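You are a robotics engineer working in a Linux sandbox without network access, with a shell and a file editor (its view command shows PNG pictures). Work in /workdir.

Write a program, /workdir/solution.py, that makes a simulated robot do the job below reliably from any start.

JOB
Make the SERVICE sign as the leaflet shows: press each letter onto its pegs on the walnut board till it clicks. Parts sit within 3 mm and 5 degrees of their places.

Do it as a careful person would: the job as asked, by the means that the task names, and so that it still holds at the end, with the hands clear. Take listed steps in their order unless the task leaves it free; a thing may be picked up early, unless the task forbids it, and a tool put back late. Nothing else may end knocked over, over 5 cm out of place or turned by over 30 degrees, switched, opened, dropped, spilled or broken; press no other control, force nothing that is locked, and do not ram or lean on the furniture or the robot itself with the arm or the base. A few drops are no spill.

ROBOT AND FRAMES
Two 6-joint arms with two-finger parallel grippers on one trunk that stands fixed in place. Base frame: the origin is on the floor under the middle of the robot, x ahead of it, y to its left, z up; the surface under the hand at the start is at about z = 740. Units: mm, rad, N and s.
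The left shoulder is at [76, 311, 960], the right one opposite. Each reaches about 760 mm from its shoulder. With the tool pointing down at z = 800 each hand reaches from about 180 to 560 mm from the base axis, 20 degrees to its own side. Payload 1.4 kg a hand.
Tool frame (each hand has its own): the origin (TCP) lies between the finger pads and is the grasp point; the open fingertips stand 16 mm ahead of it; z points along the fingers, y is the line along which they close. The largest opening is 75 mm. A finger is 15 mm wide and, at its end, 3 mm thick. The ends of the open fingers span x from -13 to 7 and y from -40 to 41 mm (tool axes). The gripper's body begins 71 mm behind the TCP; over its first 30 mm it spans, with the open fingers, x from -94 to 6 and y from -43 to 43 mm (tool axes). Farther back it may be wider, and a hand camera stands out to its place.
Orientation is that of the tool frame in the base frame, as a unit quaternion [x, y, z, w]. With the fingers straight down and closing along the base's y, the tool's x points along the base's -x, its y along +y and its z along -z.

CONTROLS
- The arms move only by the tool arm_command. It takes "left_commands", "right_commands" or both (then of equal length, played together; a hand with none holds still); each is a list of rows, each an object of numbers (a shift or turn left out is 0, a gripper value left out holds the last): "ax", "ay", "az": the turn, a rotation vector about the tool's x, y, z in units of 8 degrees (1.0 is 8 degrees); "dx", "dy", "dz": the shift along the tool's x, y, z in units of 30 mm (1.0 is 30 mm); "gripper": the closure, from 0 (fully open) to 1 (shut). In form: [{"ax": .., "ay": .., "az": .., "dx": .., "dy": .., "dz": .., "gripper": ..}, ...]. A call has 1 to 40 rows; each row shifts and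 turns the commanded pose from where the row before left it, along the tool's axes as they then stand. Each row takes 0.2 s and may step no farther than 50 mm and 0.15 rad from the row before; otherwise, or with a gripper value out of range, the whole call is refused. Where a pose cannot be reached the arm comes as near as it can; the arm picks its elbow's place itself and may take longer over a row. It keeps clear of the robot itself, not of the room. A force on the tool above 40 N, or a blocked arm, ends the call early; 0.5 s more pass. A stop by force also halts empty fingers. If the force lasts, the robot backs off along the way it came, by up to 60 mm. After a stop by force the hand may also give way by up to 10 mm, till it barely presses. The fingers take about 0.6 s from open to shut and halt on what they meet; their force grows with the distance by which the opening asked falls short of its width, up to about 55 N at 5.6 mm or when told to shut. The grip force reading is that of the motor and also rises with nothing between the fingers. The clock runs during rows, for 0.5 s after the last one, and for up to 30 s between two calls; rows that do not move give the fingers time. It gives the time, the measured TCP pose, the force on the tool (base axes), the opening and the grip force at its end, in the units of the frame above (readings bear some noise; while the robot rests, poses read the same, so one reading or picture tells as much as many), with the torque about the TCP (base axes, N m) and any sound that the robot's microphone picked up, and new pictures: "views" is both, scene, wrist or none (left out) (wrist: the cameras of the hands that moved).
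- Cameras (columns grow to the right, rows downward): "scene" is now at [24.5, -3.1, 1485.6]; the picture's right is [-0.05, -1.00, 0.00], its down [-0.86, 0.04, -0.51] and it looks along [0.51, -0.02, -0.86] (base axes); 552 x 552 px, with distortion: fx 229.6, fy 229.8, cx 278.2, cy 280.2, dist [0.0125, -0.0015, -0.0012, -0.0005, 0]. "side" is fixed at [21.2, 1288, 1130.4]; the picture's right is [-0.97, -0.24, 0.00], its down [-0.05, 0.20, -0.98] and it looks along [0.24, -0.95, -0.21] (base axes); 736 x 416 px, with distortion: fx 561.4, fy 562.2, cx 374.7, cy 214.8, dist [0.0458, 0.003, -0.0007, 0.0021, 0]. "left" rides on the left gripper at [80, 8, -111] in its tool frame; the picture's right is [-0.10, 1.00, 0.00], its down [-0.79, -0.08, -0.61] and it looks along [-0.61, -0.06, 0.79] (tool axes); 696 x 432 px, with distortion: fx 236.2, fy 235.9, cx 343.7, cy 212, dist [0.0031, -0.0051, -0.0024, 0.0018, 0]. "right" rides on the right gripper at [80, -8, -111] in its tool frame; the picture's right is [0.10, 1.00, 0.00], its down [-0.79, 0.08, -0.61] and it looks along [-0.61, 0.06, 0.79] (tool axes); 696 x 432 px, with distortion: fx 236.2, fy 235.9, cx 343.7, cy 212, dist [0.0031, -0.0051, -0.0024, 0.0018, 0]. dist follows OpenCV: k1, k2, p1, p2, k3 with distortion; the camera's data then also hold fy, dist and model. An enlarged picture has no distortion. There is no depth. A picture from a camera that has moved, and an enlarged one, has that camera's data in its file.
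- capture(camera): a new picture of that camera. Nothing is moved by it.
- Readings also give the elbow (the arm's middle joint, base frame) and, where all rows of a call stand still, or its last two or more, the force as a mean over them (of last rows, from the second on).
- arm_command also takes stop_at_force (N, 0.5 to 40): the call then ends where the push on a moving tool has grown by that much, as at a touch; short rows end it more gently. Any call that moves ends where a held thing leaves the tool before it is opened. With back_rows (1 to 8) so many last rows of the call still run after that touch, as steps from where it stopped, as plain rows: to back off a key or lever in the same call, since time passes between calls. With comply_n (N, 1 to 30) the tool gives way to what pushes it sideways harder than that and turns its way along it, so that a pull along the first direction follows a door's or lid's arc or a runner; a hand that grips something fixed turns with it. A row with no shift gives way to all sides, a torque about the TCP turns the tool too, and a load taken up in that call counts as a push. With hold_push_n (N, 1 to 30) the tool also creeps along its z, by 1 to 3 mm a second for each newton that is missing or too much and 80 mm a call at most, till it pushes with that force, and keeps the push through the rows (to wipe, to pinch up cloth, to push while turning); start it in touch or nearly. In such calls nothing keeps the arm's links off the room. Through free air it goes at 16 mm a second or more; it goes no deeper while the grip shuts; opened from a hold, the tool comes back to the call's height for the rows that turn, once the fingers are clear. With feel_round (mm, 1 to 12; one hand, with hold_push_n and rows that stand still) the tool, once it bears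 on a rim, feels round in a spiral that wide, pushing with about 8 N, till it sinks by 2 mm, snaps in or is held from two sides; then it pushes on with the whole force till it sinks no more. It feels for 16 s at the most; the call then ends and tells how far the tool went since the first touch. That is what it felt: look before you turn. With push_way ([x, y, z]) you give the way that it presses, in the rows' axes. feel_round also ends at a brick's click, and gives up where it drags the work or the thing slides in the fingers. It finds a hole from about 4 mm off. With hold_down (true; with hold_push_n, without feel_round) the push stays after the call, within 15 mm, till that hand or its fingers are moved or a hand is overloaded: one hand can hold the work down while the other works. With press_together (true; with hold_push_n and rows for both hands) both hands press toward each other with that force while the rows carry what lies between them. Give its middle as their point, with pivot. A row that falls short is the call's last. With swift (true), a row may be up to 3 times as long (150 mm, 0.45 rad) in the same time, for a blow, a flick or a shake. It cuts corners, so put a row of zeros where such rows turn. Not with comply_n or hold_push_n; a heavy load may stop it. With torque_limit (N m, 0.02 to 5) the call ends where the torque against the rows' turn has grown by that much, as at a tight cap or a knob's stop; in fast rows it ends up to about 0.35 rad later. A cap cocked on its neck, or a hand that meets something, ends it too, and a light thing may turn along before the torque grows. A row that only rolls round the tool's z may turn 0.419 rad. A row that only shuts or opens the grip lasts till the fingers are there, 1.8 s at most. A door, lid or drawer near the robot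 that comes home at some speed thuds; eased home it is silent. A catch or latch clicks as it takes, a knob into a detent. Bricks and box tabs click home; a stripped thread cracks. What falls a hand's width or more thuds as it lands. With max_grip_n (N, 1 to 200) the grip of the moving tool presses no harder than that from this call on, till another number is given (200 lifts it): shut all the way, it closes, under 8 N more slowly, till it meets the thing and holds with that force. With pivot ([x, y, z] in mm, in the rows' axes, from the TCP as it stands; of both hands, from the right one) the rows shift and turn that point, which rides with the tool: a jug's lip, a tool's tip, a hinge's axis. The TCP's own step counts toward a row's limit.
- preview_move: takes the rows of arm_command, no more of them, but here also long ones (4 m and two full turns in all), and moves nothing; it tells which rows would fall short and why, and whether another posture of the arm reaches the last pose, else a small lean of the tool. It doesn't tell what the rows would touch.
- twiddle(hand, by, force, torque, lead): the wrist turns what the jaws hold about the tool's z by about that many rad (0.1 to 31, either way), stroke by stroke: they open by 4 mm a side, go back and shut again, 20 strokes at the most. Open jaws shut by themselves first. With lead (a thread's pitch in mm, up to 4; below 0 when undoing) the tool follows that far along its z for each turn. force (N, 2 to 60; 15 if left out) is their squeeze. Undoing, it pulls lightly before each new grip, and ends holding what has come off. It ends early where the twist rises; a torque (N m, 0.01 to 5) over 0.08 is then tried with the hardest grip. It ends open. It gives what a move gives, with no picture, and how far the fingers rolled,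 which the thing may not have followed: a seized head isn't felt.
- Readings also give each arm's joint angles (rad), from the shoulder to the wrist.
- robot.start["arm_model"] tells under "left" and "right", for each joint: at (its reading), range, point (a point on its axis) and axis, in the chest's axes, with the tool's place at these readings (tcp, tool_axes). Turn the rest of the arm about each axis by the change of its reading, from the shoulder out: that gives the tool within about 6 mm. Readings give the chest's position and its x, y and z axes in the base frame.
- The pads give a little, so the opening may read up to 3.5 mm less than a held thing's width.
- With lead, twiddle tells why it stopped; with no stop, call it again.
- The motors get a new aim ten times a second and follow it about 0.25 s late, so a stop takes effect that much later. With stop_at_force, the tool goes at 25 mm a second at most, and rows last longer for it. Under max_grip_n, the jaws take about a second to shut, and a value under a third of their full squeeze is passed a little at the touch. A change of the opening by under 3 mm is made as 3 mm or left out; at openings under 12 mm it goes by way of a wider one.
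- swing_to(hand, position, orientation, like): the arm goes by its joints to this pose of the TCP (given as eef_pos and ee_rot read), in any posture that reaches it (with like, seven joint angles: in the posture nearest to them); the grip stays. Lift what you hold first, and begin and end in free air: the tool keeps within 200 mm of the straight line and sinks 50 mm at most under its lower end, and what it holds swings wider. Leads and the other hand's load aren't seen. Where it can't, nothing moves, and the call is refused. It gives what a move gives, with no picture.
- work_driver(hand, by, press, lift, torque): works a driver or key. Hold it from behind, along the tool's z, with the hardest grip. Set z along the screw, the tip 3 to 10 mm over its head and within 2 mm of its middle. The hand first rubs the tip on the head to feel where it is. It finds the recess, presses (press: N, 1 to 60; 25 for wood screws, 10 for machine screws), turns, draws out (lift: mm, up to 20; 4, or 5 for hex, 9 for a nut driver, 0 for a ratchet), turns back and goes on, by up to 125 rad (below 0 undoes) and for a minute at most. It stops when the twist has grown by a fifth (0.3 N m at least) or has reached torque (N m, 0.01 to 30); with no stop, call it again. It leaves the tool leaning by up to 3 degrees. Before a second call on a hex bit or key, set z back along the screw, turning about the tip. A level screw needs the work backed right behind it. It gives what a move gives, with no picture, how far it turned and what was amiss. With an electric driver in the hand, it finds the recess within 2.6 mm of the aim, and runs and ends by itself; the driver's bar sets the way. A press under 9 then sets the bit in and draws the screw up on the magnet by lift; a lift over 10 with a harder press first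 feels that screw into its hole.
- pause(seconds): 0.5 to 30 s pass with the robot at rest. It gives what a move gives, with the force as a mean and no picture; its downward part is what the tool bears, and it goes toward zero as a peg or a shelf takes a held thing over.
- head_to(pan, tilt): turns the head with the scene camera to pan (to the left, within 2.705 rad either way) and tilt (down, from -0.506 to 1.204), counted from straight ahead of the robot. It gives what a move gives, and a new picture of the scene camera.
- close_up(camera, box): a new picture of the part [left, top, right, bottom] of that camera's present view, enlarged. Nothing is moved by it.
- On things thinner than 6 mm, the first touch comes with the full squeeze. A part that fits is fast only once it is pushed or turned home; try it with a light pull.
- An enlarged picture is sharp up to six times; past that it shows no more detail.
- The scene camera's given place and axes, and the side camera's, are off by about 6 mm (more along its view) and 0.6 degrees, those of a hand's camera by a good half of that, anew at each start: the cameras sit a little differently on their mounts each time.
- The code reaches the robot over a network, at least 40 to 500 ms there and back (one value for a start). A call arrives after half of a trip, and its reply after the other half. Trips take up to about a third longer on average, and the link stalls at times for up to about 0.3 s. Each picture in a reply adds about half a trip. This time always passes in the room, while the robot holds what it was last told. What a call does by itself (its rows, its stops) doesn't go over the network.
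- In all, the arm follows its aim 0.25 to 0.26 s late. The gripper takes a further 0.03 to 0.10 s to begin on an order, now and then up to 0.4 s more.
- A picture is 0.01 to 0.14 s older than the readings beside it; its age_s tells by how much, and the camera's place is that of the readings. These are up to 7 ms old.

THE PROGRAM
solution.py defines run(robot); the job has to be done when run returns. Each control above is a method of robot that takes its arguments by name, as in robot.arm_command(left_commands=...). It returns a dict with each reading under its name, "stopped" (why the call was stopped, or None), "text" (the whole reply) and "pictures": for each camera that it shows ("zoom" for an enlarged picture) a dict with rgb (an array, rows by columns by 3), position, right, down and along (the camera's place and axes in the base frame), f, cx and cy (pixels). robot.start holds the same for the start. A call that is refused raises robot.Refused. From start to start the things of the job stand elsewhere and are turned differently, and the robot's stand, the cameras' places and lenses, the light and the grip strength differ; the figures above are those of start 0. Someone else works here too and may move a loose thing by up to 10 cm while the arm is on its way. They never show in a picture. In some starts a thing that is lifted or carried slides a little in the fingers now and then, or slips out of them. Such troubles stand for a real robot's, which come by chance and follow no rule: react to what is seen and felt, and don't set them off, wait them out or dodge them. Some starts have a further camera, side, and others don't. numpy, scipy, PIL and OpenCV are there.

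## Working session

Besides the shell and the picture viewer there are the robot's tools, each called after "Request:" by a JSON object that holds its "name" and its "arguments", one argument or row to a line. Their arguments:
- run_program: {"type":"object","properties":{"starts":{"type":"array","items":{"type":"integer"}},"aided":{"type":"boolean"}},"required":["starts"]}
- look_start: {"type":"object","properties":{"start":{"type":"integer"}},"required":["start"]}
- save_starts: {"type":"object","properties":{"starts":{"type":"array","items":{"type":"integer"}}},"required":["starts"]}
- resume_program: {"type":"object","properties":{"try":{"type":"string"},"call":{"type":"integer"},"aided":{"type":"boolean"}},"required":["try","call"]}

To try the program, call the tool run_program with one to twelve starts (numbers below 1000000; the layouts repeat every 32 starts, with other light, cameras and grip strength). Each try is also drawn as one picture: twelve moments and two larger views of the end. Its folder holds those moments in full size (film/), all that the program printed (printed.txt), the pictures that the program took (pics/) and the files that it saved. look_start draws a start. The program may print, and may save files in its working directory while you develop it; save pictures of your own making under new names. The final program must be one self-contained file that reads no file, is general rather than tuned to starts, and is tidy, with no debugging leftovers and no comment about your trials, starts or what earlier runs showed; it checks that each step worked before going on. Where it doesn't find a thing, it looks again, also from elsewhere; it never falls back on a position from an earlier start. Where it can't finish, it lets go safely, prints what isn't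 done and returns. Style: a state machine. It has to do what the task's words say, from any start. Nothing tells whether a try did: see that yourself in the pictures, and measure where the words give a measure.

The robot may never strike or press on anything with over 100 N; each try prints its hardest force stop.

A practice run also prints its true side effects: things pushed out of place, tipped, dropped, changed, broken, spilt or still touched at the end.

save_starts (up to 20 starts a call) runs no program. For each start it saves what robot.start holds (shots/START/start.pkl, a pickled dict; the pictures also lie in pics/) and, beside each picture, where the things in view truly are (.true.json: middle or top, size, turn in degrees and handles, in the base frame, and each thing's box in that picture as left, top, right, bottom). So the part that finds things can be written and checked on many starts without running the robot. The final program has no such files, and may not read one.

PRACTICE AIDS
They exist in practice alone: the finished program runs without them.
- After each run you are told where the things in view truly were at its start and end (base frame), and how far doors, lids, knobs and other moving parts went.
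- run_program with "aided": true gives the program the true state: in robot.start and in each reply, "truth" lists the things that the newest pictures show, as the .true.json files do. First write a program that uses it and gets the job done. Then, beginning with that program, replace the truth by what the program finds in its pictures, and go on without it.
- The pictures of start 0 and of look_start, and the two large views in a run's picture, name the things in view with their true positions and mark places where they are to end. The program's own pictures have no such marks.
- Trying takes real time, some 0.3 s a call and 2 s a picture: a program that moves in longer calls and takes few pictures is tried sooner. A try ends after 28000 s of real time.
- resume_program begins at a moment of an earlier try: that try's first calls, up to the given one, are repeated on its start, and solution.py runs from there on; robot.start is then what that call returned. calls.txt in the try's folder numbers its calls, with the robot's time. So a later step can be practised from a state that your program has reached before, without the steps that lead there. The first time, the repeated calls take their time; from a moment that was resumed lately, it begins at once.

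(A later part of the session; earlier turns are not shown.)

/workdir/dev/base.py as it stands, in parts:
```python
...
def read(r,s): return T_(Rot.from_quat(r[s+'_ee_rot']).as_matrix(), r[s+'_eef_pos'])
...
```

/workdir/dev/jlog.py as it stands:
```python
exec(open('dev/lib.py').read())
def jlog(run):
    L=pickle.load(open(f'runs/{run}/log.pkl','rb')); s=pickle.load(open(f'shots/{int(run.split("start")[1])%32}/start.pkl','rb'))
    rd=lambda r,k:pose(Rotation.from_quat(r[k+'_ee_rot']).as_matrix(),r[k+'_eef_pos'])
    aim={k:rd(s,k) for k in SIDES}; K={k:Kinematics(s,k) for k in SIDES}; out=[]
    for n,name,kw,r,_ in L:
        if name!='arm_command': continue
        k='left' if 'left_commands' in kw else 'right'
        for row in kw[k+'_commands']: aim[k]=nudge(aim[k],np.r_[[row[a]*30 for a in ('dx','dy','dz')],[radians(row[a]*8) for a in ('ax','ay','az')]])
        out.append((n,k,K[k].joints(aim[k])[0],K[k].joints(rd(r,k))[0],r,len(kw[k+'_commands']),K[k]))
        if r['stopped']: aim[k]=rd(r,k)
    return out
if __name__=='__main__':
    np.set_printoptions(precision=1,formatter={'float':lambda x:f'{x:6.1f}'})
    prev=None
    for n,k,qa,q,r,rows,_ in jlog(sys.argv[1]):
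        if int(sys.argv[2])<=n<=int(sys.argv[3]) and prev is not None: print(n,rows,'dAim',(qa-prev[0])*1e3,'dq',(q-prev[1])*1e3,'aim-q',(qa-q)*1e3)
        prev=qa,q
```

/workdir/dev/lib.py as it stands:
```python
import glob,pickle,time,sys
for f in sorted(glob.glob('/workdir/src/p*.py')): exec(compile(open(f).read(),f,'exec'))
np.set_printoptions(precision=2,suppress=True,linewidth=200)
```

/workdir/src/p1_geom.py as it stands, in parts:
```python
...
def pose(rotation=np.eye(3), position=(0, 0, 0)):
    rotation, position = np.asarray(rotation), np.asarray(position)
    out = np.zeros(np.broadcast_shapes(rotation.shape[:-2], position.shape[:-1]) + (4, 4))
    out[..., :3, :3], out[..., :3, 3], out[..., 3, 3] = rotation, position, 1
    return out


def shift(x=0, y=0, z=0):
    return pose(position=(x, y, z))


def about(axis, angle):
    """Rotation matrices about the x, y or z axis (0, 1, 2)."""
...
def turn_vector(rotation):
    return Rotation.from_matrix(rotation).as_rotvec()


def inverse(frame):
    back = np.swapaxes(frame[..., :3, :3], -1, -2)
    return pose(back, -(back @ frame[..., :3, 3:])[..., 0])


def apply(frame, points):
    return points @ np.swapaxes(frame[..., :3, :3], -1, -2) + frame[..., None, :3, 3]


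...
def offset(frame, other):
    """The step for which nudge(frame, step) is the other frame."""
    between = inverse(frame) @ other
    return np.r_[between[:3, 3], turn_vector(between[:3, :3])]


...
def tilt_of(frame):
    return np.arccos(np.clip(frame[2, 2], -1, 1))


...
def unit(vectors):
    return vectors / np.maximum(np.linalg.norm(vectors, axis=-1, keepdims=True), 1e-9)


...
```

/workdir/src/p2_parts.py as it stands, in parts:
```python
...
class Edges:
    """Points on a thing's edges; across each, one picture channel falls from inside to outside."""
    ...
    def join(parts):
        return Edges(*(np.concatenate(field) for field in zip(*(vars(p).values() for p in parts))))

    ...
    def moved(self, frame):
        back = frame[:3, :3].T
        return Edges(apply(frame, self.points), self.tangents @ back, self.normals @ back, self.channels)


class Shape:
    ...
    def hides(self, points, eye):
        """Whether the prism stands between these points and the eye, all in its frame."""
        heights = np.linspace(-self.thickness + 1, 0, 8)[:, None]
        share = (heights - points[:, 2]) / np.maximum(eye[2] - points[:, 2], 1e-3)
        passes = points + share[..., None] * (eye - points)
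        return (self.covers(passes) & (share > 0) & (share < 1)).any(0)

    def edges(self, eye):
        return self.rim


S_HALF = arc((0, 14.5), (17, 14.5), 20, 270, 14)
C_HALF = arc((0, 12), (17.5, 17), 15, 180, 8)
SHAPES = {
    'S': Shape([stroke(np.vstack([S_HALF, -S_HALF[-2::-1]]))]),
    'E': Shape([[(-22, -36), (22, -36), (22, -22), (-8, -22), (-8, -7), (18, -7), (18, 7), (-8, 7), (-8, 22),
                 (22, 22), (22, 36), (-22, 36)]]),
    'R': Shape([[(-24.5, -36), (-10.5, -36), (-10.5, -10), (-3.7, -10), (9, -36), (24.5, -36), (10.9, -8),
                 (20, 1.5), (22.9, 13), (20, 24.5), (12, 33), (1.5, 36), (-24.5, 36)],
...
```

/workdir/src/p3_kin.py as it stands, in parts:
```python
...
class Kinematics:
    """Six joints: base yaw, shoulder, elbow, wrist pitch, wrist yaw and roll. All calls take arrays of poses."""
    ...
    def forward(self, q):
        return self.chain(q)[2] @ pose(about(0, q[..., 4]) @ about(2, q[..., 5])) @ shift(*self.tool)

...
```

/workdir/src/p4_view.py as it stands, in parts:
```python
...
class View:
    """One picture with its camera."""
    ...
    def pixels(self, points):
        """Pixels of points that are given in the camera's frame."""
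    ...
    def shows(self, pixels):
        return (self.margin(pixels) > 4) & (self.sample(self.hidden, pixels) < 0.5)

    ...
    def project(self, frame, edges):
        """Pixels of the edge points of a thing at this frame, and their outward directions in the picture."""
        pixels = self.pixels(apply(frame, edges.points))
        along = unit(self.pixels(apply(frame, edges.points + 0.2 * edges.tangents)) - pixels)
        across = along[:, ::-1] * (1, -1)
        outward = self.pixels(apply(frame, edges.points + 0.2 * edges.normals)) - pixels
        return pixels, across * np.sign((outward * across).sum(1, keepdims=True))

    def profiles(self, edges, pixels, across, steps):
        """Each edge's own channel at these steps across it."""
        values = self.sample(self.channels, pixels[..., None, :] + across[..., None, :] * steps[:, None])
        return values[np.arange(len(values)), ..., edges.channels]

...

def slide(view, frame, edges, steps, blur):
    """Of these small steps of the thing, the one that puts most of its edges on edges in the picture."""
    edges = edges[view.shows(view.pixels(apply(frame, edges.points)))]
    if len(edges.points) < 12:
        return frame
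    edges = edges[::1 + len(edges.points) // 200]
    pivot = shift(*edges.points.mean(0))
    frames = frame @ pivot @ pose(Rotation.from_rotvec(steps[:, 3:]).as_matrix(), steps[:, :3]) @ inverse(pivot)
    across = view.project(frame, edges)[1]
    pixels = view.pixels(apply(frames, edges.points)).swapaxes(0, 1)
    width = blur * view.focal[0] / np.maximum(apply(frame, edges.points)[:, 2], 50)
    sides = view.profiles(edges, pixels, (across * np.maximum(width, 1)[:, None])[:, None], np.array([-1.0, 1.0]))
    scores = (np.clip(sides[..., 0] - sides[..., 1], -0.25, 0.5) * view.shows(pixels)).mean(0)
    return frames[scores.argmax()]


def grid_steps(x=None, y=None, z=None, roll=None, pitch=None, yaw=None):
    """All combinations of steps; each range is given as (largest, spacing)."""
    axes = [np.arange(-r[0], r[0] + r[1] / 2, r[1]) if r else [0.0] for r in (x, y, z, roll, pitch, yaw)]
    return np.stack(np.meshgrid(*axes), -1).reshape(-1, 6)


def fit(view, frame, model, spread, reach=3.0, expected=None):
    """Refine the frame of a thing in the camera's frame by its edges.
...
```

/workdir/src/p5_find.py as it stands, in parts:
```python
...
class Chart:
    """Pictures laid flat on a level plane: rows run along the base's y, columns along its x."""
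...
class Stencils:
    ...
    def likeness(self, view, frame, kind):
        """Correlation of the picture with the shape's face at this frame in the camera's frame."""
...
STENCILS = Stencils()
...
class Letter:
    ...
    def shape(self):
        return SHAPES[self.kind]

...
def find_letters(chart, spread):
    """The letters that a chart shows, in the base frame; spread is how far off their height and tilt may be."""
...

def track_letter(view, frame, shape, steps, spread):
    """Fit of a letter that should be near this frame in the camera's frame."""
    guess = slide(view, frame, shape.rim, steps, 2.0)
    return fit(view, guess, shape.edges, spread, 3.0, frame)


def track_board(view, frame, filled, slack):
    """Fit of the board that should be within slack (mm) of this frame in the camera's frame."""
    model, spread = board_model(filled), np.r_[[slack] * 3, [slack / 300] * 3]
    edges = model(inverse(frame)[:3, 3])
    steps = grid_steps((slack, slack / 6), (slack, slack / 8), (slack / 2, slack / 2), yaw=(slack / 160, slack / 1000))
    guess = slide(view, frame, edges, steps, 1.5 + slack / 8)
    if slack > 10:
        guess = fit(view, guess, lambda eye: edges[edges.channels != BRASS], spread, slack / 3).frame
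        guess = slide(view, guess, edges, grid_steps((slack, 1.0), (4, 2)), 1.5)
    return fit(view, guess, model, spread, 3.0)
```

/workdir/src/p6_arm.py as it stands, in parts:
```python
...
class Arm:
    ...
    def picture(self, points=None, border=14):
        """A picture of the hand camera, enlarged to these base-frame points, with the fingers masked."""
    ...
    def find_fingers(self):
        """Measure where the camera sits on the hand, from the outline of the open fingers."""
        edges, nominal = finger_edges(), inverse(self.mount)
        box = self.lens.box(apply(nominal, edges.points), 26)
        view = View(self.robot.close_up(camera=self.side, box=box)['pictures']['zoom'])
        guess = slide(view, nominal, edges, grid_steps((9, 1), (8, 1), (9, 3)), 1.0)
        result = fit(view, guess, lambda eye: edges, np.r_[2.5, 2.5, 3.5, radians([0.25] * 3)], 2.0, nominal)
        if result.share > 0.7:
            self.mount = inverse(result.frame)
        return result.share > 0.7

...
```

```bash
cd /workdir; cat > dev/sysid.py <<'EOF'
exec(open('dev/lib.py').read())
np.set_printoptions(precision=1,formatter={'float':lambda x:f'{x:5.1f}'})
for run in sys.argv[1:]:
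    D=pickle.load(open(f'runs/{run}/sysid.pkl','rb'))
    J=np.array([d[3] for d in D]); Q=np.array([d[4] for d in D]); A=np.array([d[1] for d in D])
    Jq=np.c_[-J[:,0],J[:,1],J[:,3],J[:,4],J[:,5]-np.pi/2,J[:,6]]
    print('joint vs ik',(Jq-Q).mean(0)*1e3,(Jq-Q).std(0)*1e3)
    Jq-= (Jq-Q).mean(0)
    for k in range(0,53,2): print(D[k][0],(A[k]-A[0])*1e3,(A[k]-Jq[k])*1e3)
    for tag in ('rand1','rand4'):
        idx=np.array([k for k,d in enumerate(D) if d[0]==tag])
        for j in range(6):
            dq=(Jq[idx,j]-Jq[idx-1,j])*1e3; lag=(A[idx,j]-Jq[idx,j])*1e3
            p,n=dq>2.5,dq<-2.5
            print(tag,j,f'+ n={p.sum()} {lag[p].mean():.1f}±{lag[p].std():.1f}  - n={n.sum()} {lag[n].mean():.1f}±{lag[n].std():.1f}   stuck',np.sort(lag[~p&~n]))
EOF
python3 dev/sysid.py 017_start9; python3 dev/sysid.py 017_start4 | tail -12
```

```text
joint vs ik [  0.0  -0.1   0.2   0.1 244.2 1482.5] [  0.7   1.1   1.6   1.6  40.2  50.5]
start [  0.0   0.0   0.0   0.0   0.0   0.0] [ -2.1   3.2  -0.7  -4.9 -27.1  -9.6]
ramp [  6.0   6.0   6.0   6.0   6.0   6.0] [  1.9   2.2   0.3  -0.9 -19.1  -3.6]
ramp [ 12.0  12.0  12.0  12.0  12.0  12.0] [  0.9   6.2  -4.7   5.1  -5.1   6.4]
ramp [ 18.0  18.0  18.0  18.0  18.0  18.0] [  2.9   8.2  -5.7   6.1   0.9  15.4]
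ramp [ 24.0  24.0  24.0  24.0  24.0  24.0] [  1.9   7.2  -4.7   5.1  15.9  32.4]
ramp [ 30.0  30.0  30.0  30.0  30.0  30.0] [  2.9   8.2  -0.7   6.1  26.9  45.4]
ramp [ 36.0  36.0  36.0  36.0  36.0  36.0] [  5.9   5.2   2.3   1.1  37.9  53.4]
ramp [ 42.0  42.0  42.0  42.0  42.0  42.0] [  4.9   4.2  -0.7   2.1  47.9  64.4]
ramp [ 48.0  48.0  48.0  48.0  48.0  48.0] [  3.9   9.2  -8.7   8.1  63.9  75.4]
ramp [ 42.0  42.0  42.0  42.0  42.0  42.0] [ -1.1   1.2  -9.7   2.1  56.9  69.4]
ramp [ 36.0  36.0  36.0  36.0  36.0  36.0] [ -3.1   0.2  -9.7   8.1  44.9  61.4]
ramp [ 30.0  30.0  30.0  30.0  30.0  30.0] [ -4.1  -0.8 -10.7   8.1  35.9  48.4]
ramp [ 24.0  24.0  24.0  24.0  24.0  24.0] [  0.9  -0.8 -11.7   7.1  20.9  34.4]
ramp [ 18.0  18.0  18.0  18.0  18.0  18.0] [ -0.1  -3.8  -5.7  -0.9   7.9  22.4]
ramp [ 12.0  12.0  12.0  12.0  12.0  12.0] [ -3.1  -7.8  -2.7   0.1  -1.1  16.4]
ramp [  6.0   6.0   6.0   6.0   6.0   6.0] [ -3.1  -6.8  -8.7  -0.9 -12.1   2.4]
ramp [  0.0   0.0   0.0   0.0   0.0   0.0] [ -1.1  -2.8  -7.7   2.1 -25.1 -10.6]
ramp [  6.0   6.0   6.0   6.0   6.0   6.0] [ -0.1   3.2  -8.7   8.1 -18.1  -3.6]
ramp [ 12.0  12.0  12.0  12.0  12.0  12.0] [  2.9   9.2 -14.7  14.1  -8.1   4.4]
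ramp [ 18.0  18.0  18.0  18.0  18.0  18.0] [  6.9  12.2 -12.7  11.1   0.9  12.4]
ramp [ 24.0  24.0  24.0  24.0  24.0  24.0] [  5.9  13.2 -13.7  10.1  12.9  32.4]
ramp [ 30.0  30.0  30.0  30.0  30.0  30.0] [  4.9  13.2 -10.7   8.1  26.9  43.4]
ramp [ 36.0  36.0  36.0  36.0  36.0  36.0] [  3.9  12.2  -9.7   7.1  43.9  56.4]
ramp [ 42.0  42.0  42.0  42.0  42.0  42.0] [  2.9  11.2  -9.7   7.1  54.9  67.4]
ramp [ 48.0  48.0  48.0  48.0  48.0  48.0] [  3.9  10.2 -10.7   6.1  63.9  79.4]
still [ 48.0  48.0  48.0  48.0  48.0  48.0] [  3.9  10.2 -10.7   6.1  63.9  79.4]
still [ 48.0  48.0  48.0  48.0  48.0  48.0] [  3.9  10.2 -10.7   6.1  63.9  79.4]
rand1 0 + n=9 4.7±1.3  - n=17 0.2±2.1   stuck [ -0.0   2.7   2.9   4.7]
rand1 1 + n=7 11.8±1.9  - n=8 -2.1±2.5   stuck [ -7.1  -6.4   0.3   3.3   5.2   5.2   5.5   7.1   7.1   8.0   8.9   9.6  10.2  11.4  12.1]
rand1 2 + n=6 -5.0±7.5  - n=14 -13.2±5.1   stuck [-20.2 -15.7 -11.1  -9.6  -8.6  -7.4  -6.9  -6.9  -6.7  -4.6]
rand1 3 + n=12 4.1±3.7  - n=13 3.6±5.1   stuck [  1.2   2.8   4.7   5.6   7.2]
rand1 4 + n=11 -24.3±30.7  - n=9 10.6±29.8   stuck [-54.1 -25.3 -20.4 -19.6 -12.4  29.7  33.9  51.2  57.2  69.0]
rand1 5 + n=14 -34.5±55.6  - n=8 -39.0±30.6   stuck [-53.5 -34.9 -26.3 -22.4  56.3  58.8  59.0  76.1]
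rand4 0 + n=13 5.0±1.5  - n=10 -1.1±1.7   stuck [ -0.9   0.3   0.8   0.9   2.4   3.9   5.8]
rand4 1 + n=10 7.8±5.2  - n=3 0.5±2.4   stuck [ -3.3  -0.2   1.7   1.8   3.1   3.2   3.8   3.9   4.9   6.2   6.5   6.9   8.3   8.9  10.1  11.8  12.1]
rand4 2 + n=13 -9.7±4.1  - n=9 -10.5±3.3   stuck [-13.8 -12.4 -12.1 -10.2  -8.8  -7.6  -6.7  -0.0]
rand4 3 + n=7 5.3±4.3  - n=15 0.6±4.3   stuck [ -0.7   1.5   2.6   5.5   7.1   8.1   8.7   9.9]
rand4 4 + n=14 -48.3±33.9  - n=11 -20.4±34.8   stuck [-72.8 -65.5 -41.8 -41.5  11.9]
rand4 5 + n=12 -43.5±36.9  - n=11 -14.2±30.1   stuck [-95.0 -93.3 -75.5 -59.8 -16.5 -13.6  -1.9]
rand1 0 + n=8 5.7±2.0  - n=15 -0.1±1.9   stuck [ -1.9  -1.4  -0.5   3.1   3.8   3.9   4.1]
rand1 1 + n=10 9.9±3.1  - n=8 -0.0±2.4   stuck [ -2.7  -1.7   1.2   3.2   4.1   4.4   6.5   7.2   7.3   8.0  10.1  13.0]
rand1 2 + n=8 -10.8±4.8  - n=14 -13.7±3.2   stuck [-15.3 -13.2 -12.8 -12.1 -12.0  -9.1  -6.6  -5.4]
rand1 3 + n=11 4.6±4.0  - n=16 2.5±3.0   stuck [  0.3   6.1  12.5]
rand1 4 + n=11 -22.4±34.2  - n=8 1.6±31.5   stuck [-27.7 -26.1 -19.4 -11.1   2.7  11.4  34.1  51.2  52.4  57.4  68.3]
rand1 5 + n=12 -44.6±50.3  - n=8 -39.1±30.5   stuck [-52.0 -35.4 -25.8 -22.6 -16.3  53.8  58.3  60.5  71.5  72.3]
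rand4 0 + n=14 3.2±1.3  - n=12 -1.1±1.4   stuck [  1.0   1.3   1.5   3.0]
rand4 1 + n=10 8.6±2.0  - n=5 -2.4±3.9   stuck [ -3.0  -2.3  -0.3   0.7   1.8   5.2   5.9   6.2   7.5   8.0   8.3   9.5  10.1  11.9  14.0]
rand4 2 + n=9 -8.8±3.6  - n=11 -14.7±4.5   stuck [-15.3 -13.5 -11.3  -9.8  -9.3  -9.2  -8.8  -7.7  -1.7   1.8]
rand4 3 + n=10 7.5±4.0  - n=14 1.9±3.9   stuck [ -0.6   0.6   5.0   5.9   6.9   8.0]
rand4 4 + n=12 -45.3±35.5  - n=10 -19.1±36.5   stuck [-81.4 -71.9 -66.2 -40.5 -35.3 -34.7 -34.2  15.2]
rand4 5 + n=9 -45.2±33.8  - n=12 -17.8±32.4   stuck [-93.7 -93.6 -91.9 -58.6 -19.9 -15.0 -12.1   3.6  12.3]
```

```bash
cd /workdir; cat > dev/sysid.py <<'EOF'
exec(open('dev/lib.py').read())
np.set_printoptions(precision=1,formatter={'float':lambda x:f'{x:5.1f}'})
for run in sys.argv[1:]:
    s=pickle.load(open(f'shots/{int(run.split("start")[1])%32}/start.pkl','rb')); K=Kinematics(s,'left')
    D=pickle.load(open(f'runs/{run}/sysid.pkl','rb'))
    J=np.array([d[3] for d in D]); Q=np.array([d[4] for d in D]); A=np.array([d[1] for d in D])
    Jq=np.c_[-J[:,0],J[:,1],J[:,3],J[:,4],-J[:,5],-J[:,6]]
    print('joint vs ik',(Jq-Q).mean(0)*1e3,(Jq-Q).std(0)*1e3)
    Jq-= (Jq-Q).mean(0)
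    for k in list(range(0,53,1))+list(range(83,113)):
        e=K.forward(A[k])[:3,3]-D[k][5][:3,3]; d=K.forward(A[k])[:3,3]-K.forward(A[k-1])[:3,3]; R=about(2,-A[k][0])
        print(D[k][0],(A[k]-A[k-1])*1e3,(A[k]-Jq[k])*1e3,R@d,R@e)
EOF
python3 dev/sysid.py 017_start9
```

```text
joint vs ik [  0.0  -0.1   0.2   0.1 -1570.6   0.0] [  0.7   1.1   1.6   1.6   1.1   0.9]
start [  4.2  -9.6  12.6  31.5  -6.3   1.9] [ -2.1   3.2  -0.7  -4.9  -2.6  -4.1] [-10.6   3.0   0.6] [  1.5  -0.7  -0.9]
ramp [  3.0   3.0   3.0   3.0   3.0   3.0] [  0.9   6.2  -1.7   5.1   0.4  -1.1] [ -2.1   0.9  -2.0] [ -1.5   0.2  -1.5]
ramp [  3.0   3.0   3.0   3.0   3.0   3.0] [  1.9   2.2   0.3  -0.9   1.4   1.9] [ -2.1   0.9  -2.0] [  0.0   0.3  -0.6]
ramp [  3.0   3.0   3.0   3.0   3.0   3.0] [  0.9   5.2   1.3   2.1   3.4   2.9] [ -2.1   0.9  -1.9] [ -1.9   0.6  -2.4]
ramp [  3.0   3.0   3.0   3.0   3.0   3.0] [  0.9   6.2  -4.7   5.1  -0.6   3.9] [ -2.1   0.9  -1.9] [ -0.8   0.7  -1.8]
ramp [  3.0   3.0   3.0   3.0   3.0   3.0] [  1.9   5.2  -1.7  -1.9   3.4   4.9] [ -2.1   0.9  -1.9] [ -0.2   0.4  -1.8]
ramp [  3.0   3.0   3.0   3.0   3.0   3.0] [  2.9   8.2  -5.7   6.1   5.4   6.9] [ -2.1   0.9  -1.9] [ -1.3   0.9  -2.1]
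ramp [  3.0   3.0   3.0   3.0   3.0   3.0] [  2.9  10.2  -5.7   7.1   2.4   5.9] [ -2.1   0.9  -1.8] [ -1.4   0.8  -2.5]
ramp [  3.0   3.0   3.0   3.0   3.0   3.0] [  1.9   7.2  -4.7   5.1   2.4   1.9] [ -2.1   0.9  -1.8] [ -0.6   0.8  -1.7]
ramp [  3.0   3.0   3.0   3.0   3.0   3.0] [  1.9   9.2  -1.7   6.1  -1.6  -0.1] [ -2.1   0.9  -1.8] [ -2.0   0.7  -3.6]
ramp [  3.0   3.0   3.0   3.0   3.0   3.0] [  2.9   8.2  -0.7   6.1   3.4   0.9] [ -2.1   0.9  -1.8] [ -2.2   0.8  -3.1]
ramp [  3.0   3.0   3.0   3.0   3.0   3.0] [  2.9   6.2   1.3   4.1  -0.6   1.9] [ -2.1   0.8  -1.7] [ -1.7   1.1  -2.1]
ramp [  3.0   3.0   3.0   3.0   3.0   3.0] [  5.9   5.2   2.3   1.1   4.4   4.9] [ -2.2   0.8  -1.7] [ -1.6   1.7  -2.2]
ramp [  3.0   3.0   3.0   3.0   3.0   3.0] [  2.9   7.2   0.3   4.1   1.4   4.9] [ -2.2   0.8  -1.7] [ -1.8   0.9  -2.1]
ramp [  3.0   3.0   3.0   3.0   3.0   3.0] [  4.9   4.2  -0.7   2.1   6.4   5.9] [ -2.2   0.8  -1.7] [ -1.4   1.3  -1.7]
ramp [  3.0   3.0   3.0   3.0   3.0   3.0] [  3.9   7.2   2.3   3.1   2.4   5.9] [ -2.2   0.8  -1.6] [ -2.3   1.3  -3.0]
ramp [  3.0   3.0   3.0   3.0   3.0   3.0] [  3.9   9.2  -8.7   8.1   2.4   6.9] [ -2.2   0.8  -1.6] [ -0.6   1.1  -1.4]
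ramp [ -3.0  -3.0  -3.0  -3.0  -3.0  -3.0] [  0.9   6.2 -11.7   5.1  -0.6   3.9] [  2.2  -0.8   1.6] [  1.5   0.3   0.1]
ramp [ -3.0  -3.0  -3.0  -3.0  -3.0  -3.0] [ -1.1   1.2  -9.7   2.1  -2.6   0.9] [  2.2  -0.8   1.6] [  2.1  -0.1   1.3]
ramp [ -3.0  -3.0  -3.0  -3.0  -3.0  -3.0] [ -0.1   0.2  -8.7   4.1   1.4   0.9] [  2.2  -0.8   1.7] [  1.8   0.1   2.3]
ramp [ -3.0  -3.0  -3.0  -3.0  -3.0  -3.0] [ -3.1   0.2  -9.7   8.1  -2.6  -3.1] [  2.2  -0.8   1.7] [  1.3  -0.7   2.6]
ramp [ -3.0  -3.0  -3.0  -3.0  -3.0  -3.0] [ -4.1  -4.8  -9.7   2.1  -4.6  -3.1] [  2.2  -0.8   1.7] [  3.1  -0.8   3.5]
ramp [ -3.0  -3.0  -3.0  -3.0  -3.0  -3.0] [ -4.1  -0.8 -10.7   8.1  -5.6  -2.1] [  2.2  -0.8   1.7] [  1.6  -1.2   2.9]
ramp [ -3.0  -3.0  -3.0  -3.0  -3.0  -3.0] [ -2.1  -3.8 -11.7   6.1  -1.6  -0.1] [  2.1  -0.8   1.8] [  3.2   0.0   4.1]
ramp [ -3.0  -3.0  -3.0  -3.0  -3.0  -3.0] [  0.9  -0.8 -11.7   7.1  -2.6  -0.1] [  2.1  -0.9   1.8] [  3.0   0.4   3.5]
ramp [ -3.0  -3.0  -3.0  -3.0  -3.0  -3.0] [ -1.1  -0.8 -10.7   4.1  -5.6  -1.1] [  2.1  -0.9   1.8] [  2.8   0.6   2.7]
ramp [ -3.0  -3.0  -3.0  -3.0  -3.0  -3.0] [ -0.1  -3.8  -5.7  -0.9  -1.6  -0.1] [  2.1  -0.9   1.8] [  2.4   0.8   3.0]
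ramp [ -3.0  -3.0  -3.0  -3.0  -3.0  -3.0] [ -0.1  -6.8  -1.7  -1.9  -1.6  -3.1] [  2.1  -0.9   1.9] [  2.1   0.1   3.2]
ramp [ -3.0  -3.0  -3.0  -3.0  -3.0  -3.0] [ -3.1  -7.8  -2.7   0.1  -4.6  -6.1] [  2.1  -0.9   1.9] [  2.0  -0.4   3.6]
ramp [ -3.0  -3.0  -3.0  -3.0  -3.0  -3.0] [ -4.1  -7.8  -5.7   2.1  -3.6  -1.1] [  2.1  -0.9   1.9] [  2.3  -1.2   4.3]
ramp [ -3.0  -3.0  -3.0  -3.0  -3.0  -3.0] [ -3.1  -6.8  -8.7  -0.9  -5.6  -4.1] [  2.1  -0.9   1.9] [  3.6  -0.4   5.2]
ramp [ -3.0  -3.0  -3.0  -3.0  -3.0  -3.0] [ -1.1  -0.8  -9.7   7.1  -6.6  -3.1] [  2.1  -0.9   2.0] [  2.1  -0.1   3.2]
ramp [ -3.0  -3.0  -3.0  -3.0  -3.0  -3.0] [ -1.1  -2.8  -7.7   2.1  -4.6  -3.1] [  2.1  -0.9   2.0] [  2.2  -0.1   2.9]
ramp [  3.0   3.0   3.0   3.0   3.0   3.0] [  0.9   0.2  -8.7   7.1  -1.6  -1.1] [ -2.1   0.9  -2.0] [  0.8   0.5   1.5]
ramp [  3.0   3.0   3.0   3.0   3.0   3.0] [ -0.1   3.2  -8.7   8.1   0.4   1.9] [ -2.1   0.9  -2.0] [  0.1   0.4   0.5]
ramp [  3.0   3.0   3.0   3.0   3.0   3.0] [  6.9   6.2 -17.7  13.1   3.4   4.9] [ -2.1   0.9  -1.9] [  1.7   2.3   1.9]
ramp [  3.0   3.0   3.0   3.0   3.0   3.0] [  2.9   9.2 -14.7  14.1   2.4   5.9] [ -2.1   0.9  -1.9] [  0.6   1.1   0.0]
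ramp [  3.0   3.0   3.0   3.0   3.0   3.0] [  3.9  12.2 -13.7  13.1   0.4   6.9] [ -2.1   0.9  -1.9] [ -0.2   1.4  -1.3]
ramp [  3.0   3.0   3.0   3.0   3.0   3.0] [  6.9  12.2 -12.7  11.1   5.4   9.9] [ -2.1   0.9  -1.9] [ -0.0   2.4  -1.4]
ramp [  3.0   3.0   3.0   3.0   3.0   3.0] [  4.9  13.2 -14.7  14.1   2.4   7.9] [ -2.1   0.9  -1.8] [ -0.3   1.9  -1.6]
ramp [  3.0   3.0   3.0   3.0   3.0   3.0] [  5.9  13.2 -13.7  10.1   5.4   1.9] [ -2.1   0.9  -1.8] [  0.3   1.7  -2.1]
ramp [  3.0   3.0   3.0   3.0   3.0   3.0] [  3.9  14.2 -11.7  10.1   3.4   1.9] [ -2.1   0.9  -1.8] [ -0.5   1.2  -3.0]
ramp [  3.0   3.0   3.0   3.0   3.0   3.0] [  4.9  13.2 -10.7   8.1   3.4   2.9] [ -2.1   0.9  -1.8] [  0.2   1.7  -2.5]
ramp [  3.0   3.0   3.0   3.0   3.0   3.0] [  5.9  13.2 -12.7   7.1   2.4   1.9] [ -2.1   0.8  -1.7] [  0.6   2.5  -1.9]
ramp [  3.0   3.0   3.0   3.0   3.0   3.0] [  3.9  12.2  -9.7   7.1  -1.6   1.9] [ -2.2   0.8  -1.7] [ -0.1   2.3  -2.8]
ramp [  3.0   3.0   3.0   3.0   3.0   3.0] [  4.9  12.2  -8.7   4.1   1.4   2.9] [ -2.2   0.8  -1.7] [  0.1   1.6  -2.6]
ramp [  3.0   3.0   3.0   3.0   3.0   3.0] [  2.9  11.2  -9.7   7.1  -0.6   2.9] [ -2.2   0.8  -1.7] [ -0.4   1.1  -2.4]
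ramp [  3.0   3.0   3.0   3.0   3.0   3.0] [  3.9  11.2 -11.7   5.1   4.4   3.9] [ -2.2   0.8  -1.6] [  0.8   1.4  -1.5]
ramp [  3.0   3.0   3.0   3.0   3.0   3.0] [  3.9  10.2 -10.7   6.1   2.4   2.9] [ -2.2   0.8  -1.6] [  0.4   1.4  -2.0]
still [  0.0   0.0   0.0   0.0   0.0   0.0] [  3.9  10.2 -10.7   6.1   2.4   2.9] [  0.0   0.0   0.0] [  0.4   1.4  -1.9]
still [  0.0   0.0   0.0   0.0   0.0   0.0] [  3.9  10.2 -10.7   6.1   2.4   2.9] [  0.0   0.0   0.0] [  0.4   1.4  -1.9]
still [  0.0   0.0   0.0   0.0   0.0   0.0] [  3.9  10.2 -10.7   6.1   2.4   2.9] [  0.0   0.0   0.0] [  0.4   1.4  -1.9]
still [  0.0   0.0   0.0   0.0   0.0   0.0] [  3.9  10.2 -10.7   6.1   2.4   2.9] [  0.0   0.0   0.0] [  0.4   1.3  -1.9]
rand4 [ 14.0   1.4  -5.4  41.8   5.9 -19.9] [  5.5   6.9  -9.4   7.9   0.2  -1.1] [ -8.0   4.7   0.5] [  0.5   2.7  -0.6]
rand4 [ -6.6   0.1 -13.0  -4.4 -14.0  17.2] [  0.9   4.9  -8.5   1.5  -4.8   2.1] [  4.4  -0.0   3.1] [  1.6   1.2   0.2]
rand4 [ 19.1 -39.1  11.9 -28.5  10.8  -1.1] [  7.9  -2.2  -8.5  -1.0   3.0   5.0] [  7.3   6.7  14.3] [  2.5   3.4   3.2]
rand4 [  9.5  -8.2  34.6  28.1 -21.8   2.0] [  5.4   3.6 -15.0   7.1  -1.9   3.0] [-16.2   8.0  -6.2] [  2.3   2.8   2.4]
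rand4 [ -9.5   8.0 -15.7  20.3 -16.1  -7.8] [ -1.1   5.6  -9.6   4.5  -4.0   2.2] [ -0.9  -1.7   0.4] [  1.0   0.8  -0.3]
rand4 [  8.8  -2.3   1.8 -17.8  -1.2 -18.4] [  4.7   3.2  -8.8  -1.3  -2.2  -4.2] [  4.6   3.5   0.7] [  2.7   1.9   0.6]
rand4 [ -6.1   4.3   0.1  -5.5  -3.2  12.2] [  1.6   6.5  -7.6  -1.8  -3.4   3.0] [  0.5  -1.8  -1.8] [  2.1   1.7  -0.3]
rand4 [ -3.3   4.4  -4.5 -12.6 -16.2   6.5] [  0.3   8.9 -10.2  -3.4  -7.5   4.4] [  3.8   1.5  -0.6] [  3.2   0.9  -0.8]
rand4 [-14.1  -5.0  10.7   2.9  -0.8 -30.4] [ -3.7   3.9  -6.4   4.5  -6.4  -7.0] [ -2.5  -7.1  -0.7] [  0.8  -0.9  -0.2]
rand4 [ 10.6  10.1 -16.2   7.5  -4.9 -11.8] [  3.9   5.0  -4.7   0.0  -4.2  -1.7] [  2.5   5.2  -0.2] [  0.9   2.0  -1.0]
rand4 [  3.9   1.9   9.6 -27.3  31.3  -2.1] [  5.8   6.9  -6.0   0.8  10.1   0.2] [  3.7  -3.6  -2.8] [  1.1   0.9  -1.2]
rand4 [-19.7  12.7  -0.1   5.2  -5.1   5.9] [  0.1  12.7 -15.1   9.0  -2.0   6.1] [ -2.7  -7.8  -5.5] [  0.7   0.3  -1.4]
rand4 [  9.2  -9.0  14.4  -7.0 -11.5   6.6] [  4.3   1.7  -3.7  -0.9  -3.5   5.7] [ -1.9   6.3   0.1] [  1.2   2.6  -0.3]
rand4 [ 10.2   0.1 -10.1   9.7 -21.7 -10.2] [  5.4   1.8 -13.8   8.7  -7.2  -1.5] [  1.1   7.9   2.4] [  1.5   3.4   2.2]
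rand4 [  2.4 -15.8   4.4  -1.7  19.9  -6.5] [  2.9   0.0 -13.4   7.1  -0.3  -2.0] [  0.8  -2.5   5.7] [  2.1   1.0   3.0]
rand4 [ -7.4  11.1 -31.3  42.8  -6.4  -2.6] [ -1.5  10.1 -14.7   5.9  -2.8   2.4] [ -2.2  -2.3   2.8] [  1.6   0.2  -0.6]
rand4 [ 14.9   3.7 -15.5  -0.4  16.6   1.8] [  5.4   7.8 -14.2   5.5   2.8   2.2] [  4.3   3.9   2.6] [  2.4   1.3   0.4]
rand4 [ -4.1  10.3  -0.2  -2.9   4.1  -1.7] [  2.4  10.0 -12.4   2.6   6.9   0.5] [ -0.1  -2.6  -4.3] [  2.1   0.1  -0.6]
rand4 [-18.8  -1.7   0.3   5.5   2.5  19.0] [ -2.4   8.3 -12.1   8.1   1.4   5.5] [ -1.9  -8.3   0.6] [  0.5  -1.0  -0.1]
rand4 [  6.3   5.5   1.5  -0.2  25.0  -0.1] [  3.9  11.8 -16.6   9.9   5.4   1.5] [ -0.9  -1.4  -2.5] [  1.7   1.2  -0.3]
rand4 [ -5.1  -1.5   5.4 -19.4  -3.1   0.2] [  0.8   6.2  -7.2  -4.5   2.3   3.7] [  3.2  -1.8  -0.6] [  2.5   0.3  -0.6]
rand4 [ 24.4   1.0  15.6   7.7  -8.6  24.4] [  6.2   6.2 -10.5   7.2  -3.3   5.0] [ -6.9  13.2  -4.6] [  1.0   3.0   0.4]
rand4 [ -9.5 -10.5   2.8  -8.8 -22.3  -1.1] [ -0.3  -3.3  -6.7  -0.7  -6.6   3.9] [  2.3  -0.5   3.6] [  2.3   1.3   2.8]
rand4 [-22.1  22.4   6.3 -14.4 -10.9  -5.8] [ -3.4  16.1  -8.4   0.9  -6.5   2.1] [ -0.4  -8.2 -11.0] [  0.8   0.3  -4.6]
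rand4 [  2.5 -16.2  -6.7  -5.2  -3.3  13.9] [ -0.9  -4.1 -12.2  -1.3  -4.8   6.1] [  4.5   2.1   8.7] [  3.9   0.6   4.2]
rand4 [ 21.1   1.9  14.1 -20.2  13.6  -2.5] [  6.2  -0.2  -0.0  -7.5   3.7   3.6] [  0.7   7.1  -4.1] [  1.5   2.1   0.1]
rand4 [  7.7  23.7 -27.3   6.2 -13.5   6.8] [  1.9  11.4 -14.3   5.7  -2.7   3.4] [  4.2   6.0  -3.3] [  2.1   1.9  -0.9]
rand4 [-19.0 -10.4  13.0   9.9   5.7 -14.0] [ -1.1   3.1 -10.3  12.6   0.9   2.4] [ -4.8 -10.0   1.1] [ -0.2  -0.5   1.6]
rand4 [ -4.6  11.0   7.5 -24.3  15.3   5.7] [  1.4  12.1  -7.9   0.3   6.2   5.1] [  2.3  -4.4  -6.3] [  0.5  -0.7  -3.0]
rand4 [ 16.3  -8.3  17.6 -10.7   8.4  -8.1] [  5.7   3.8  -4.3   0.6   1.6  -1.0] [ -1.5   5.7  -0.8] [  1.1   1.8  -0.5]
```

```bash
cd /workdir; cat > dev/stiff.py <<'EOF'
exec(open('dev/jlog.py').read().split("if __name__")[0])
rows=[]
for n,k,qa,q,r,nr,K in jlog('015_start9'):
    if 47<=n<=58 or 67<=n<=78:
        T=K.forward(q); J=np.stack([np.r_[(K.forward(q+d)[:3,3]-T[:3,3])/1e3,turn_vector(K.forward(q+d)[:3,:3]@T[:3,:3].T)]/1e-5 for d in 1e-5*np.eye(6)],1)
        tau=-J.T@np.r_[r[k+'_contact_force'],r[k+'_torque']]
        rows.append(np.r_[tau,qa-q]); print(n,tau,(qa-q)*1e3)
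R=np.array(rows)
for j in range(6): print(j,np.polyfit(R[:,6+j],R[:,j],1))
EOF
python3 dev/stiff.py | tail -14; tail -60 runs/013_start9/printed.txt | grep -v allow | grep . | tail -6
```

```text
71 [ 0.7   3.03  1.36 -0.26  0.05 -0.  ] [  2.77  39.11  16.54 -47.52   0.76   2.74]
72 [ 0.73  4.08  1.44 -0.66  0.12  0.08] [  1.73  48.47  17.68 -58.03   0.74   1.7 ]
73 [ 0.62  4.22  1.39 -0.76  0.19  0.13] [  2.99  57.01  21.68 -70.88   3.59   4.84]
74 [ 0.55  4.78  1.69 -0.77  0.29  0.14] [  6.75  65.67  23.6  -80.87  10.85   8.54]
75 [ 0.62  5.73  1.92 -1.    0.34  0.16] [  8.68  73.13  28.01 -93.09  13.7   10.44]
76 [ 0.83  6.35  1.68 -1.47  0.3   0.25] [   9.41   81.25   32.71 -107.49   14.94   11.16]
77 [ 0.57  6.78  1.93 -1.46  0.48  0.24] [  12.45   89.57   35.64 -119.45   20.6    14.16]
78 [ 1.12  7.95  2.61 -1.41  0.38  0.22] [  14.83  100.3    34.99 -128.69   25.03   16.49]
0 [52.3   0.31]
1 [74.62  0.48]
2 [55.24  0.05]
3 [12.98  0.33]
4 [13.61  0.08]
5 [15.21 -0.03]
[143 187s]   letter vs home [-0.29  0.86  0.69 -0.15  0.09 -0.01]
[147 191s] board 0.69 [ 0.65  0.9   1.78 -0.99 -0.15  0.15]
[147 191s] SEATED? 0.9920634920634921 [-0.14  0.27  0.35  1.19 -0.39 -0.17]
[147 191s] PLAN V [ 523.54 -503.52] 1.47 right 14.7 True 20 None
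[147 191s] travel right [ 545.51 -491.11  815.09] 21 13.7
[149 197s] letter V 0.42 0.9 [11.86 -8.35 12.41 -6.47 -0.2   0.62]
```

View /workdir/runs/013_start9/pics/160_zoom.png

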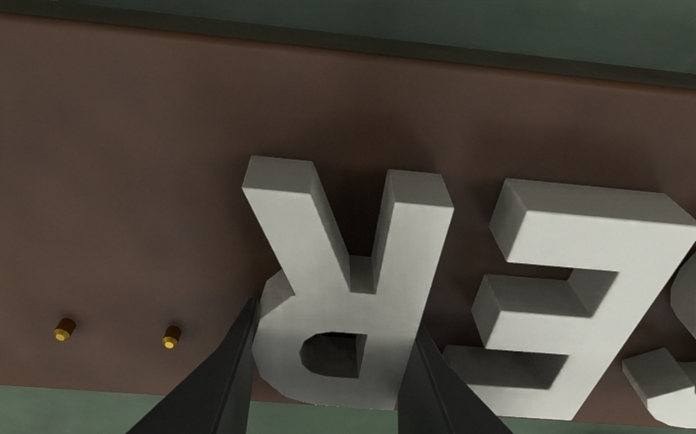

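```bash
cd /workdir; ls runs/013_start9/pics | tail -4; f=$(ls runs/013_start9/pics/*.png | tail -1); cp $f view/a.png
```

```text
172_zoom.json
172_zoom.png
174_zoom.json
174_zoom.png
```

View /workdir/view/a.png

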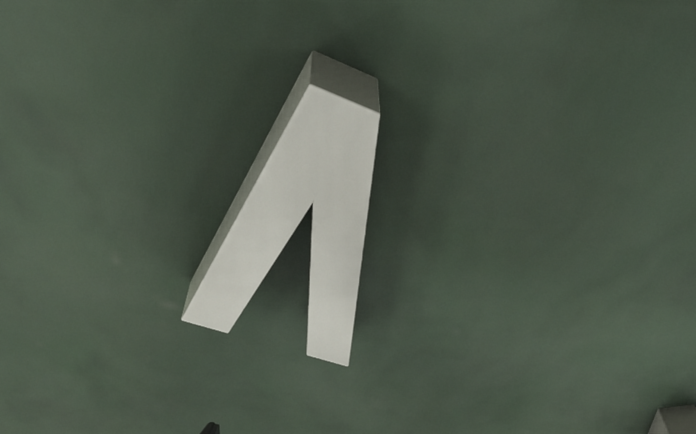

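```bash
cd /workdir; cat >> dev/lib.py <<'EOF'
import os
from PIL import Image
DEG=np.r_[1,1,1,57.3,57.3,57.3]
def pictures(run):
    """call number -> picture dict"""
    L=pickle.load(open(f'/workdir/runs/{run}/log.pkl','rb'))
    files=[f for f in sorted(glob.glob(f'/workdir/runs/{run}/pics/*.png'),key=lambda f:int(os.path.basename(f).split('_')[0])) if not os.path.basename(f).startswith('000_')]
    items=[(n,p) for n,_,_,_,ps in L for p in ps.values()]
    return {n:dict(p,file=f) for (n,p),f in zip(items[::-1],files[::-1])}
def view_of(p): return View(dict(p,rgb=np.array(Image.open(p['file']).convert('RGB'))))
def draw(view,frame,edges,im=None,col=(0,0,255)):
    im=np.ascontiguousarray(view.rgb[...,::-1].astype(np.uint8)) if im is None else im
    for u,v in view.pixels(apply(frame,edges.points)): cv2.circle(im,(int(u*16),int(v*16)),16,col,-1,cv2.LINE_AA,4)
    return im
EOF
cat > /tmp/t.py <<'EOF'
exec(open('dev/lib.py').read())
P=pictures('013_start9')
for n,xy in ((149,(517,-503)),(110,(280,-234)),(63,(490,352)),(24,(308,207))):
    v=view_of(P[n]); t=time.time()
    c=Chart([v],np.array(xy)-120,np.array(xy)+120,759)
    for l in find_letters(c,(8,8,8,.05,.05,.2)): print(n,l.kind,l.middle-(*xy,759),np.degrees(tilt_of(l.frame)),l.score,time.time()-t)
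EOF
python3 /tmp/t.py
```

```text
110 R [ 6.41  4.38 -5.65] 0.8071684453961143 1.2625477676036947 0.02035379409790039
63 E [-0.28  4.18 -5.25] 0.48550475843957563 1.2045203798229027 0.021289825439453125
24 S [-5.52  0.39 -3.75] 1.3295483658265932 1.2628273501878788 0.02817511558532715
```

```bash
cd /workdir; python3 - <<'EOF'
s=open('src/p2_parts.py').read()
s=s.replace('''    def edges(self, eye):
        return self.rim
''','''    def edges(self, eye):
        """The rim of the face, and the foot of those walls that the eye sees."""
        foot = self.rim.moved(shift(z=-self.thickness))
        foot = foot[(unit(eye - foot.points) * foot.normals).sum(1) > 0.12]
        return Edges.join([self.rim, foot[~self.hides(foot.points + 0.4 * foot.normals, eye)]])
''')
open('src/p2_parts.py','w').write(s)
EOF
cat > /tmp/t.py <<'EOF'
exec(open('dev/lib.py').read())
P=pictures('013_start9')
v=view_of(P[149]); 
f=inverse(v.pose)@pose(about(2,radians(-99)),(517,-503,759)); sh=SHAPES['V']
for e in (sh.rim,sh.edges(inverse(f)[:3,3])):
    t=time.time()
    g=slide(v,f,e,grid_steps((24,2),(24,2),(12,6),yaw=(.15,.05)),2.5)
    r=fit(v,g,sh.edges,(20,20,8,.03,.03,.3),3,f); print(offset(f,g)*DEG,offset(f,r.frame)*DEG,r.share,time.time()-t)
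im=draw(v,f,sh.rim,col=(255,0,0)); cv2.imwrite('view/a.png',draw(v,r.frame,sh.edges(inverse(r.frame)[:3,3]),im))
EOF
python3 /tmp/t.py
```

```text
Traceback (most recent call last):
  File "/tmp/t.py", line 7, in <module>
    g=slide(v,f,e,grid_steps((24,2),(24,2),(12,6),yaw=(.15,.05)),2.5)
  File "/workdir/src/p4_view.py", line 98, in slide
    sides = view.profiles(edges, pixels, (across * np.maximum(width, 1)[:, None])[:, None], np.array([-1.0, 1.0]))
  File "/workdir/src/p4_view.py", line 62, in profiles
    values = self.sample(self.channels, pixels[..., None, :] + across[..., None, :] * steps[:, None])
  File "/workdir/src/p4_view.py", line 34, in sample
    values = cv2.remap(image, flat, None, cv2.INTER_LINEAR, borderMode=cv2.BORDER_REPLICATE)
cv2.error: OpenCV(4.12.0) /io/opencv/modules/imgproc/src/imgwarp.cpp:1713: error: (-215:Assertion failed) dst.cols < SHRT_MAX && dst.rows < SHRT_MAX && src.cols < SHRT_MAX && src.rows < SHRT_MAX in function 'remap'
```

View /workdir/view/a.png

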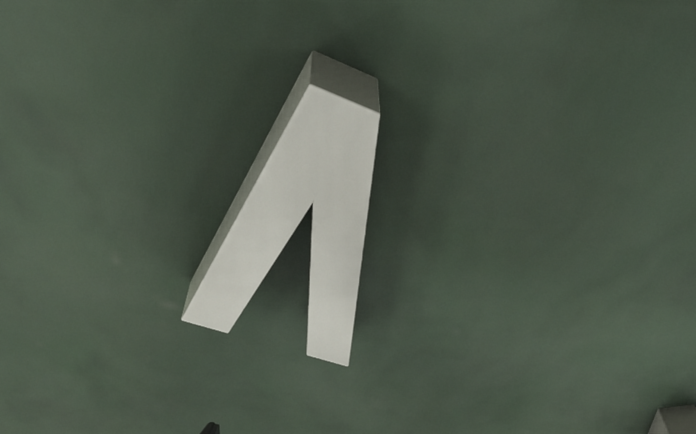

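```bash
cd /workdir; python3 - <<'EOF'
s=open('src/p4_view.py').read()
a=s.index('def slide('); b=s.index('def grid_steps')
s=s[:a]+'''def slide(view, frame, edges, steps, blur, count=1):
    """Of these small steps of the thing, those few that put most of its edges on edges in the picture."""
    edges = edges[view.shows(view.pixels(apply(frame, edges.points)))]
    if len(edges.points) < 12:
        return [frame]
    edges = edges[::1 + len(edges.points) // 150]
    pivot = shift(*edges.points.mean(0))
    frames = frame @ pivot @ pose(Rotation.from_rotvec(steps[:, 3:]).as_matrix(), steps[:, :3]) @ inverse(pivot)
    width = blur * view.focal[0] / np.maximum(apply(frame, edges.points)[:, 2], 50)
    across = view.project(frame, edges)[1] * np.maximum(width, 1)[:, None]
    scores = []
    for some in np.array_split(frames, 1 + len(frames) // 4000):
        pixels = view.pixels(apply(some, edges.points)).swapaxes(0, 1)
        sides = view.profiles(edges, pixels, across[:, None], np.array([-1.0, 1.0]))
        scores.extend((np.clip(sides[..., 0] - sides[..., 1], -0.25, 0.5) * view.shows(pixels)).mean(0))
    scores, best = np.array(scores), []
    for _ in range(count):
        best.append(scores.argmax())
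        scores[np.linalg.norm((steps - steps[best[-1]]) * (1, 1, 1, 30, 30, 30), axis=1) < 2 * blur] = -1
    return frames[best]


'''+s[b:]
open('src/p4_view.py','w').write(s)
s=open('src/p5_find.py').read()
a=s.index('def track_letter('); b=s.index('def track_board')
s=s[:a]+'''def track_letter(view, frame, shape, steps, spread):
    """Fit of a letter that should be near this frame in the camera's frame."""
    guesses = slide(view, frame, shape.edges(inverse(frame)[:3, 3]), steps, 2.0, 6)
    return max((fit(view, guess, shape.edges, spread, 3.0, frame) for guess in guesses), key=lambda one: one.share)


'''+s[b:]
s=s.replace("steps, 1.5 + slack / 8)","steps, 1.5 + slack / 8)[0]").replace("(4, 2)), 1.5)","(4, 2)), 1.5)[0]")
open('src/p5_find.py','w').write(s)
s=open('src/p6_arm.py').read()
s=s.replace("(9, 3)), 1.0)","(9, 3)), 1.0)[0]")
open('src/p6_arm.py','w').write(s)
EOF
cat > /tmp/t.py <<'EOF'
exec(open('dev/lib.py').read())
P=pictures('013_start9')
for n,k,xy,yaw in ((110,'R',(280,-234),-103),(63,'E',(490,352),-168),(24,'S',(308,207),-164),(149,'V',(517,-503),-99)):
    v=view_of(P[n]); 
    f=inverse(v.pose)@pose(about(2,radians(yaw)),(*xy,759)); sh=SHAPES[k]
    t=time.time()
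    r=track_letter(v,f,sh,grid_steps((24,2),(24,2),(8,8),yaw=(.15,.05)),(20,20,8,.03,.03,.3)); print(offset(f,r.frame)*DEG,r.share,STENCILS.likeness(v,r.frame,k),time.time()-t)
im=draw(v,f,sh.rim,col=(255,0,0)); cv2.imwrite('view/a.png',draw(v,r.frame,sh.edges(inverse(r.frame)[:3,3]),im))
EOF
python3 /tmp/t.py
```

```text
[-5.72  5.29 -5.7   0.87  0.03  1.49] 1.0 0.9615645770533631 0.21703767776489258
[-0.6  -4.07 -5.41  0.67 -0.34  1.35] 0.9593023255813954 0.9047014749330906 0.21933388710021973
[ 5.19 -1.84 -4.12  0.32 -0.92  1.62] 0.9545454545454546 0.9751981615669003 0.2637929916381836
[ 0.1   6.57 -1.03  0.25 -0.69  1.8 ] 0.9545454545454546 0.9741666196846894 0.29880666732788086
```

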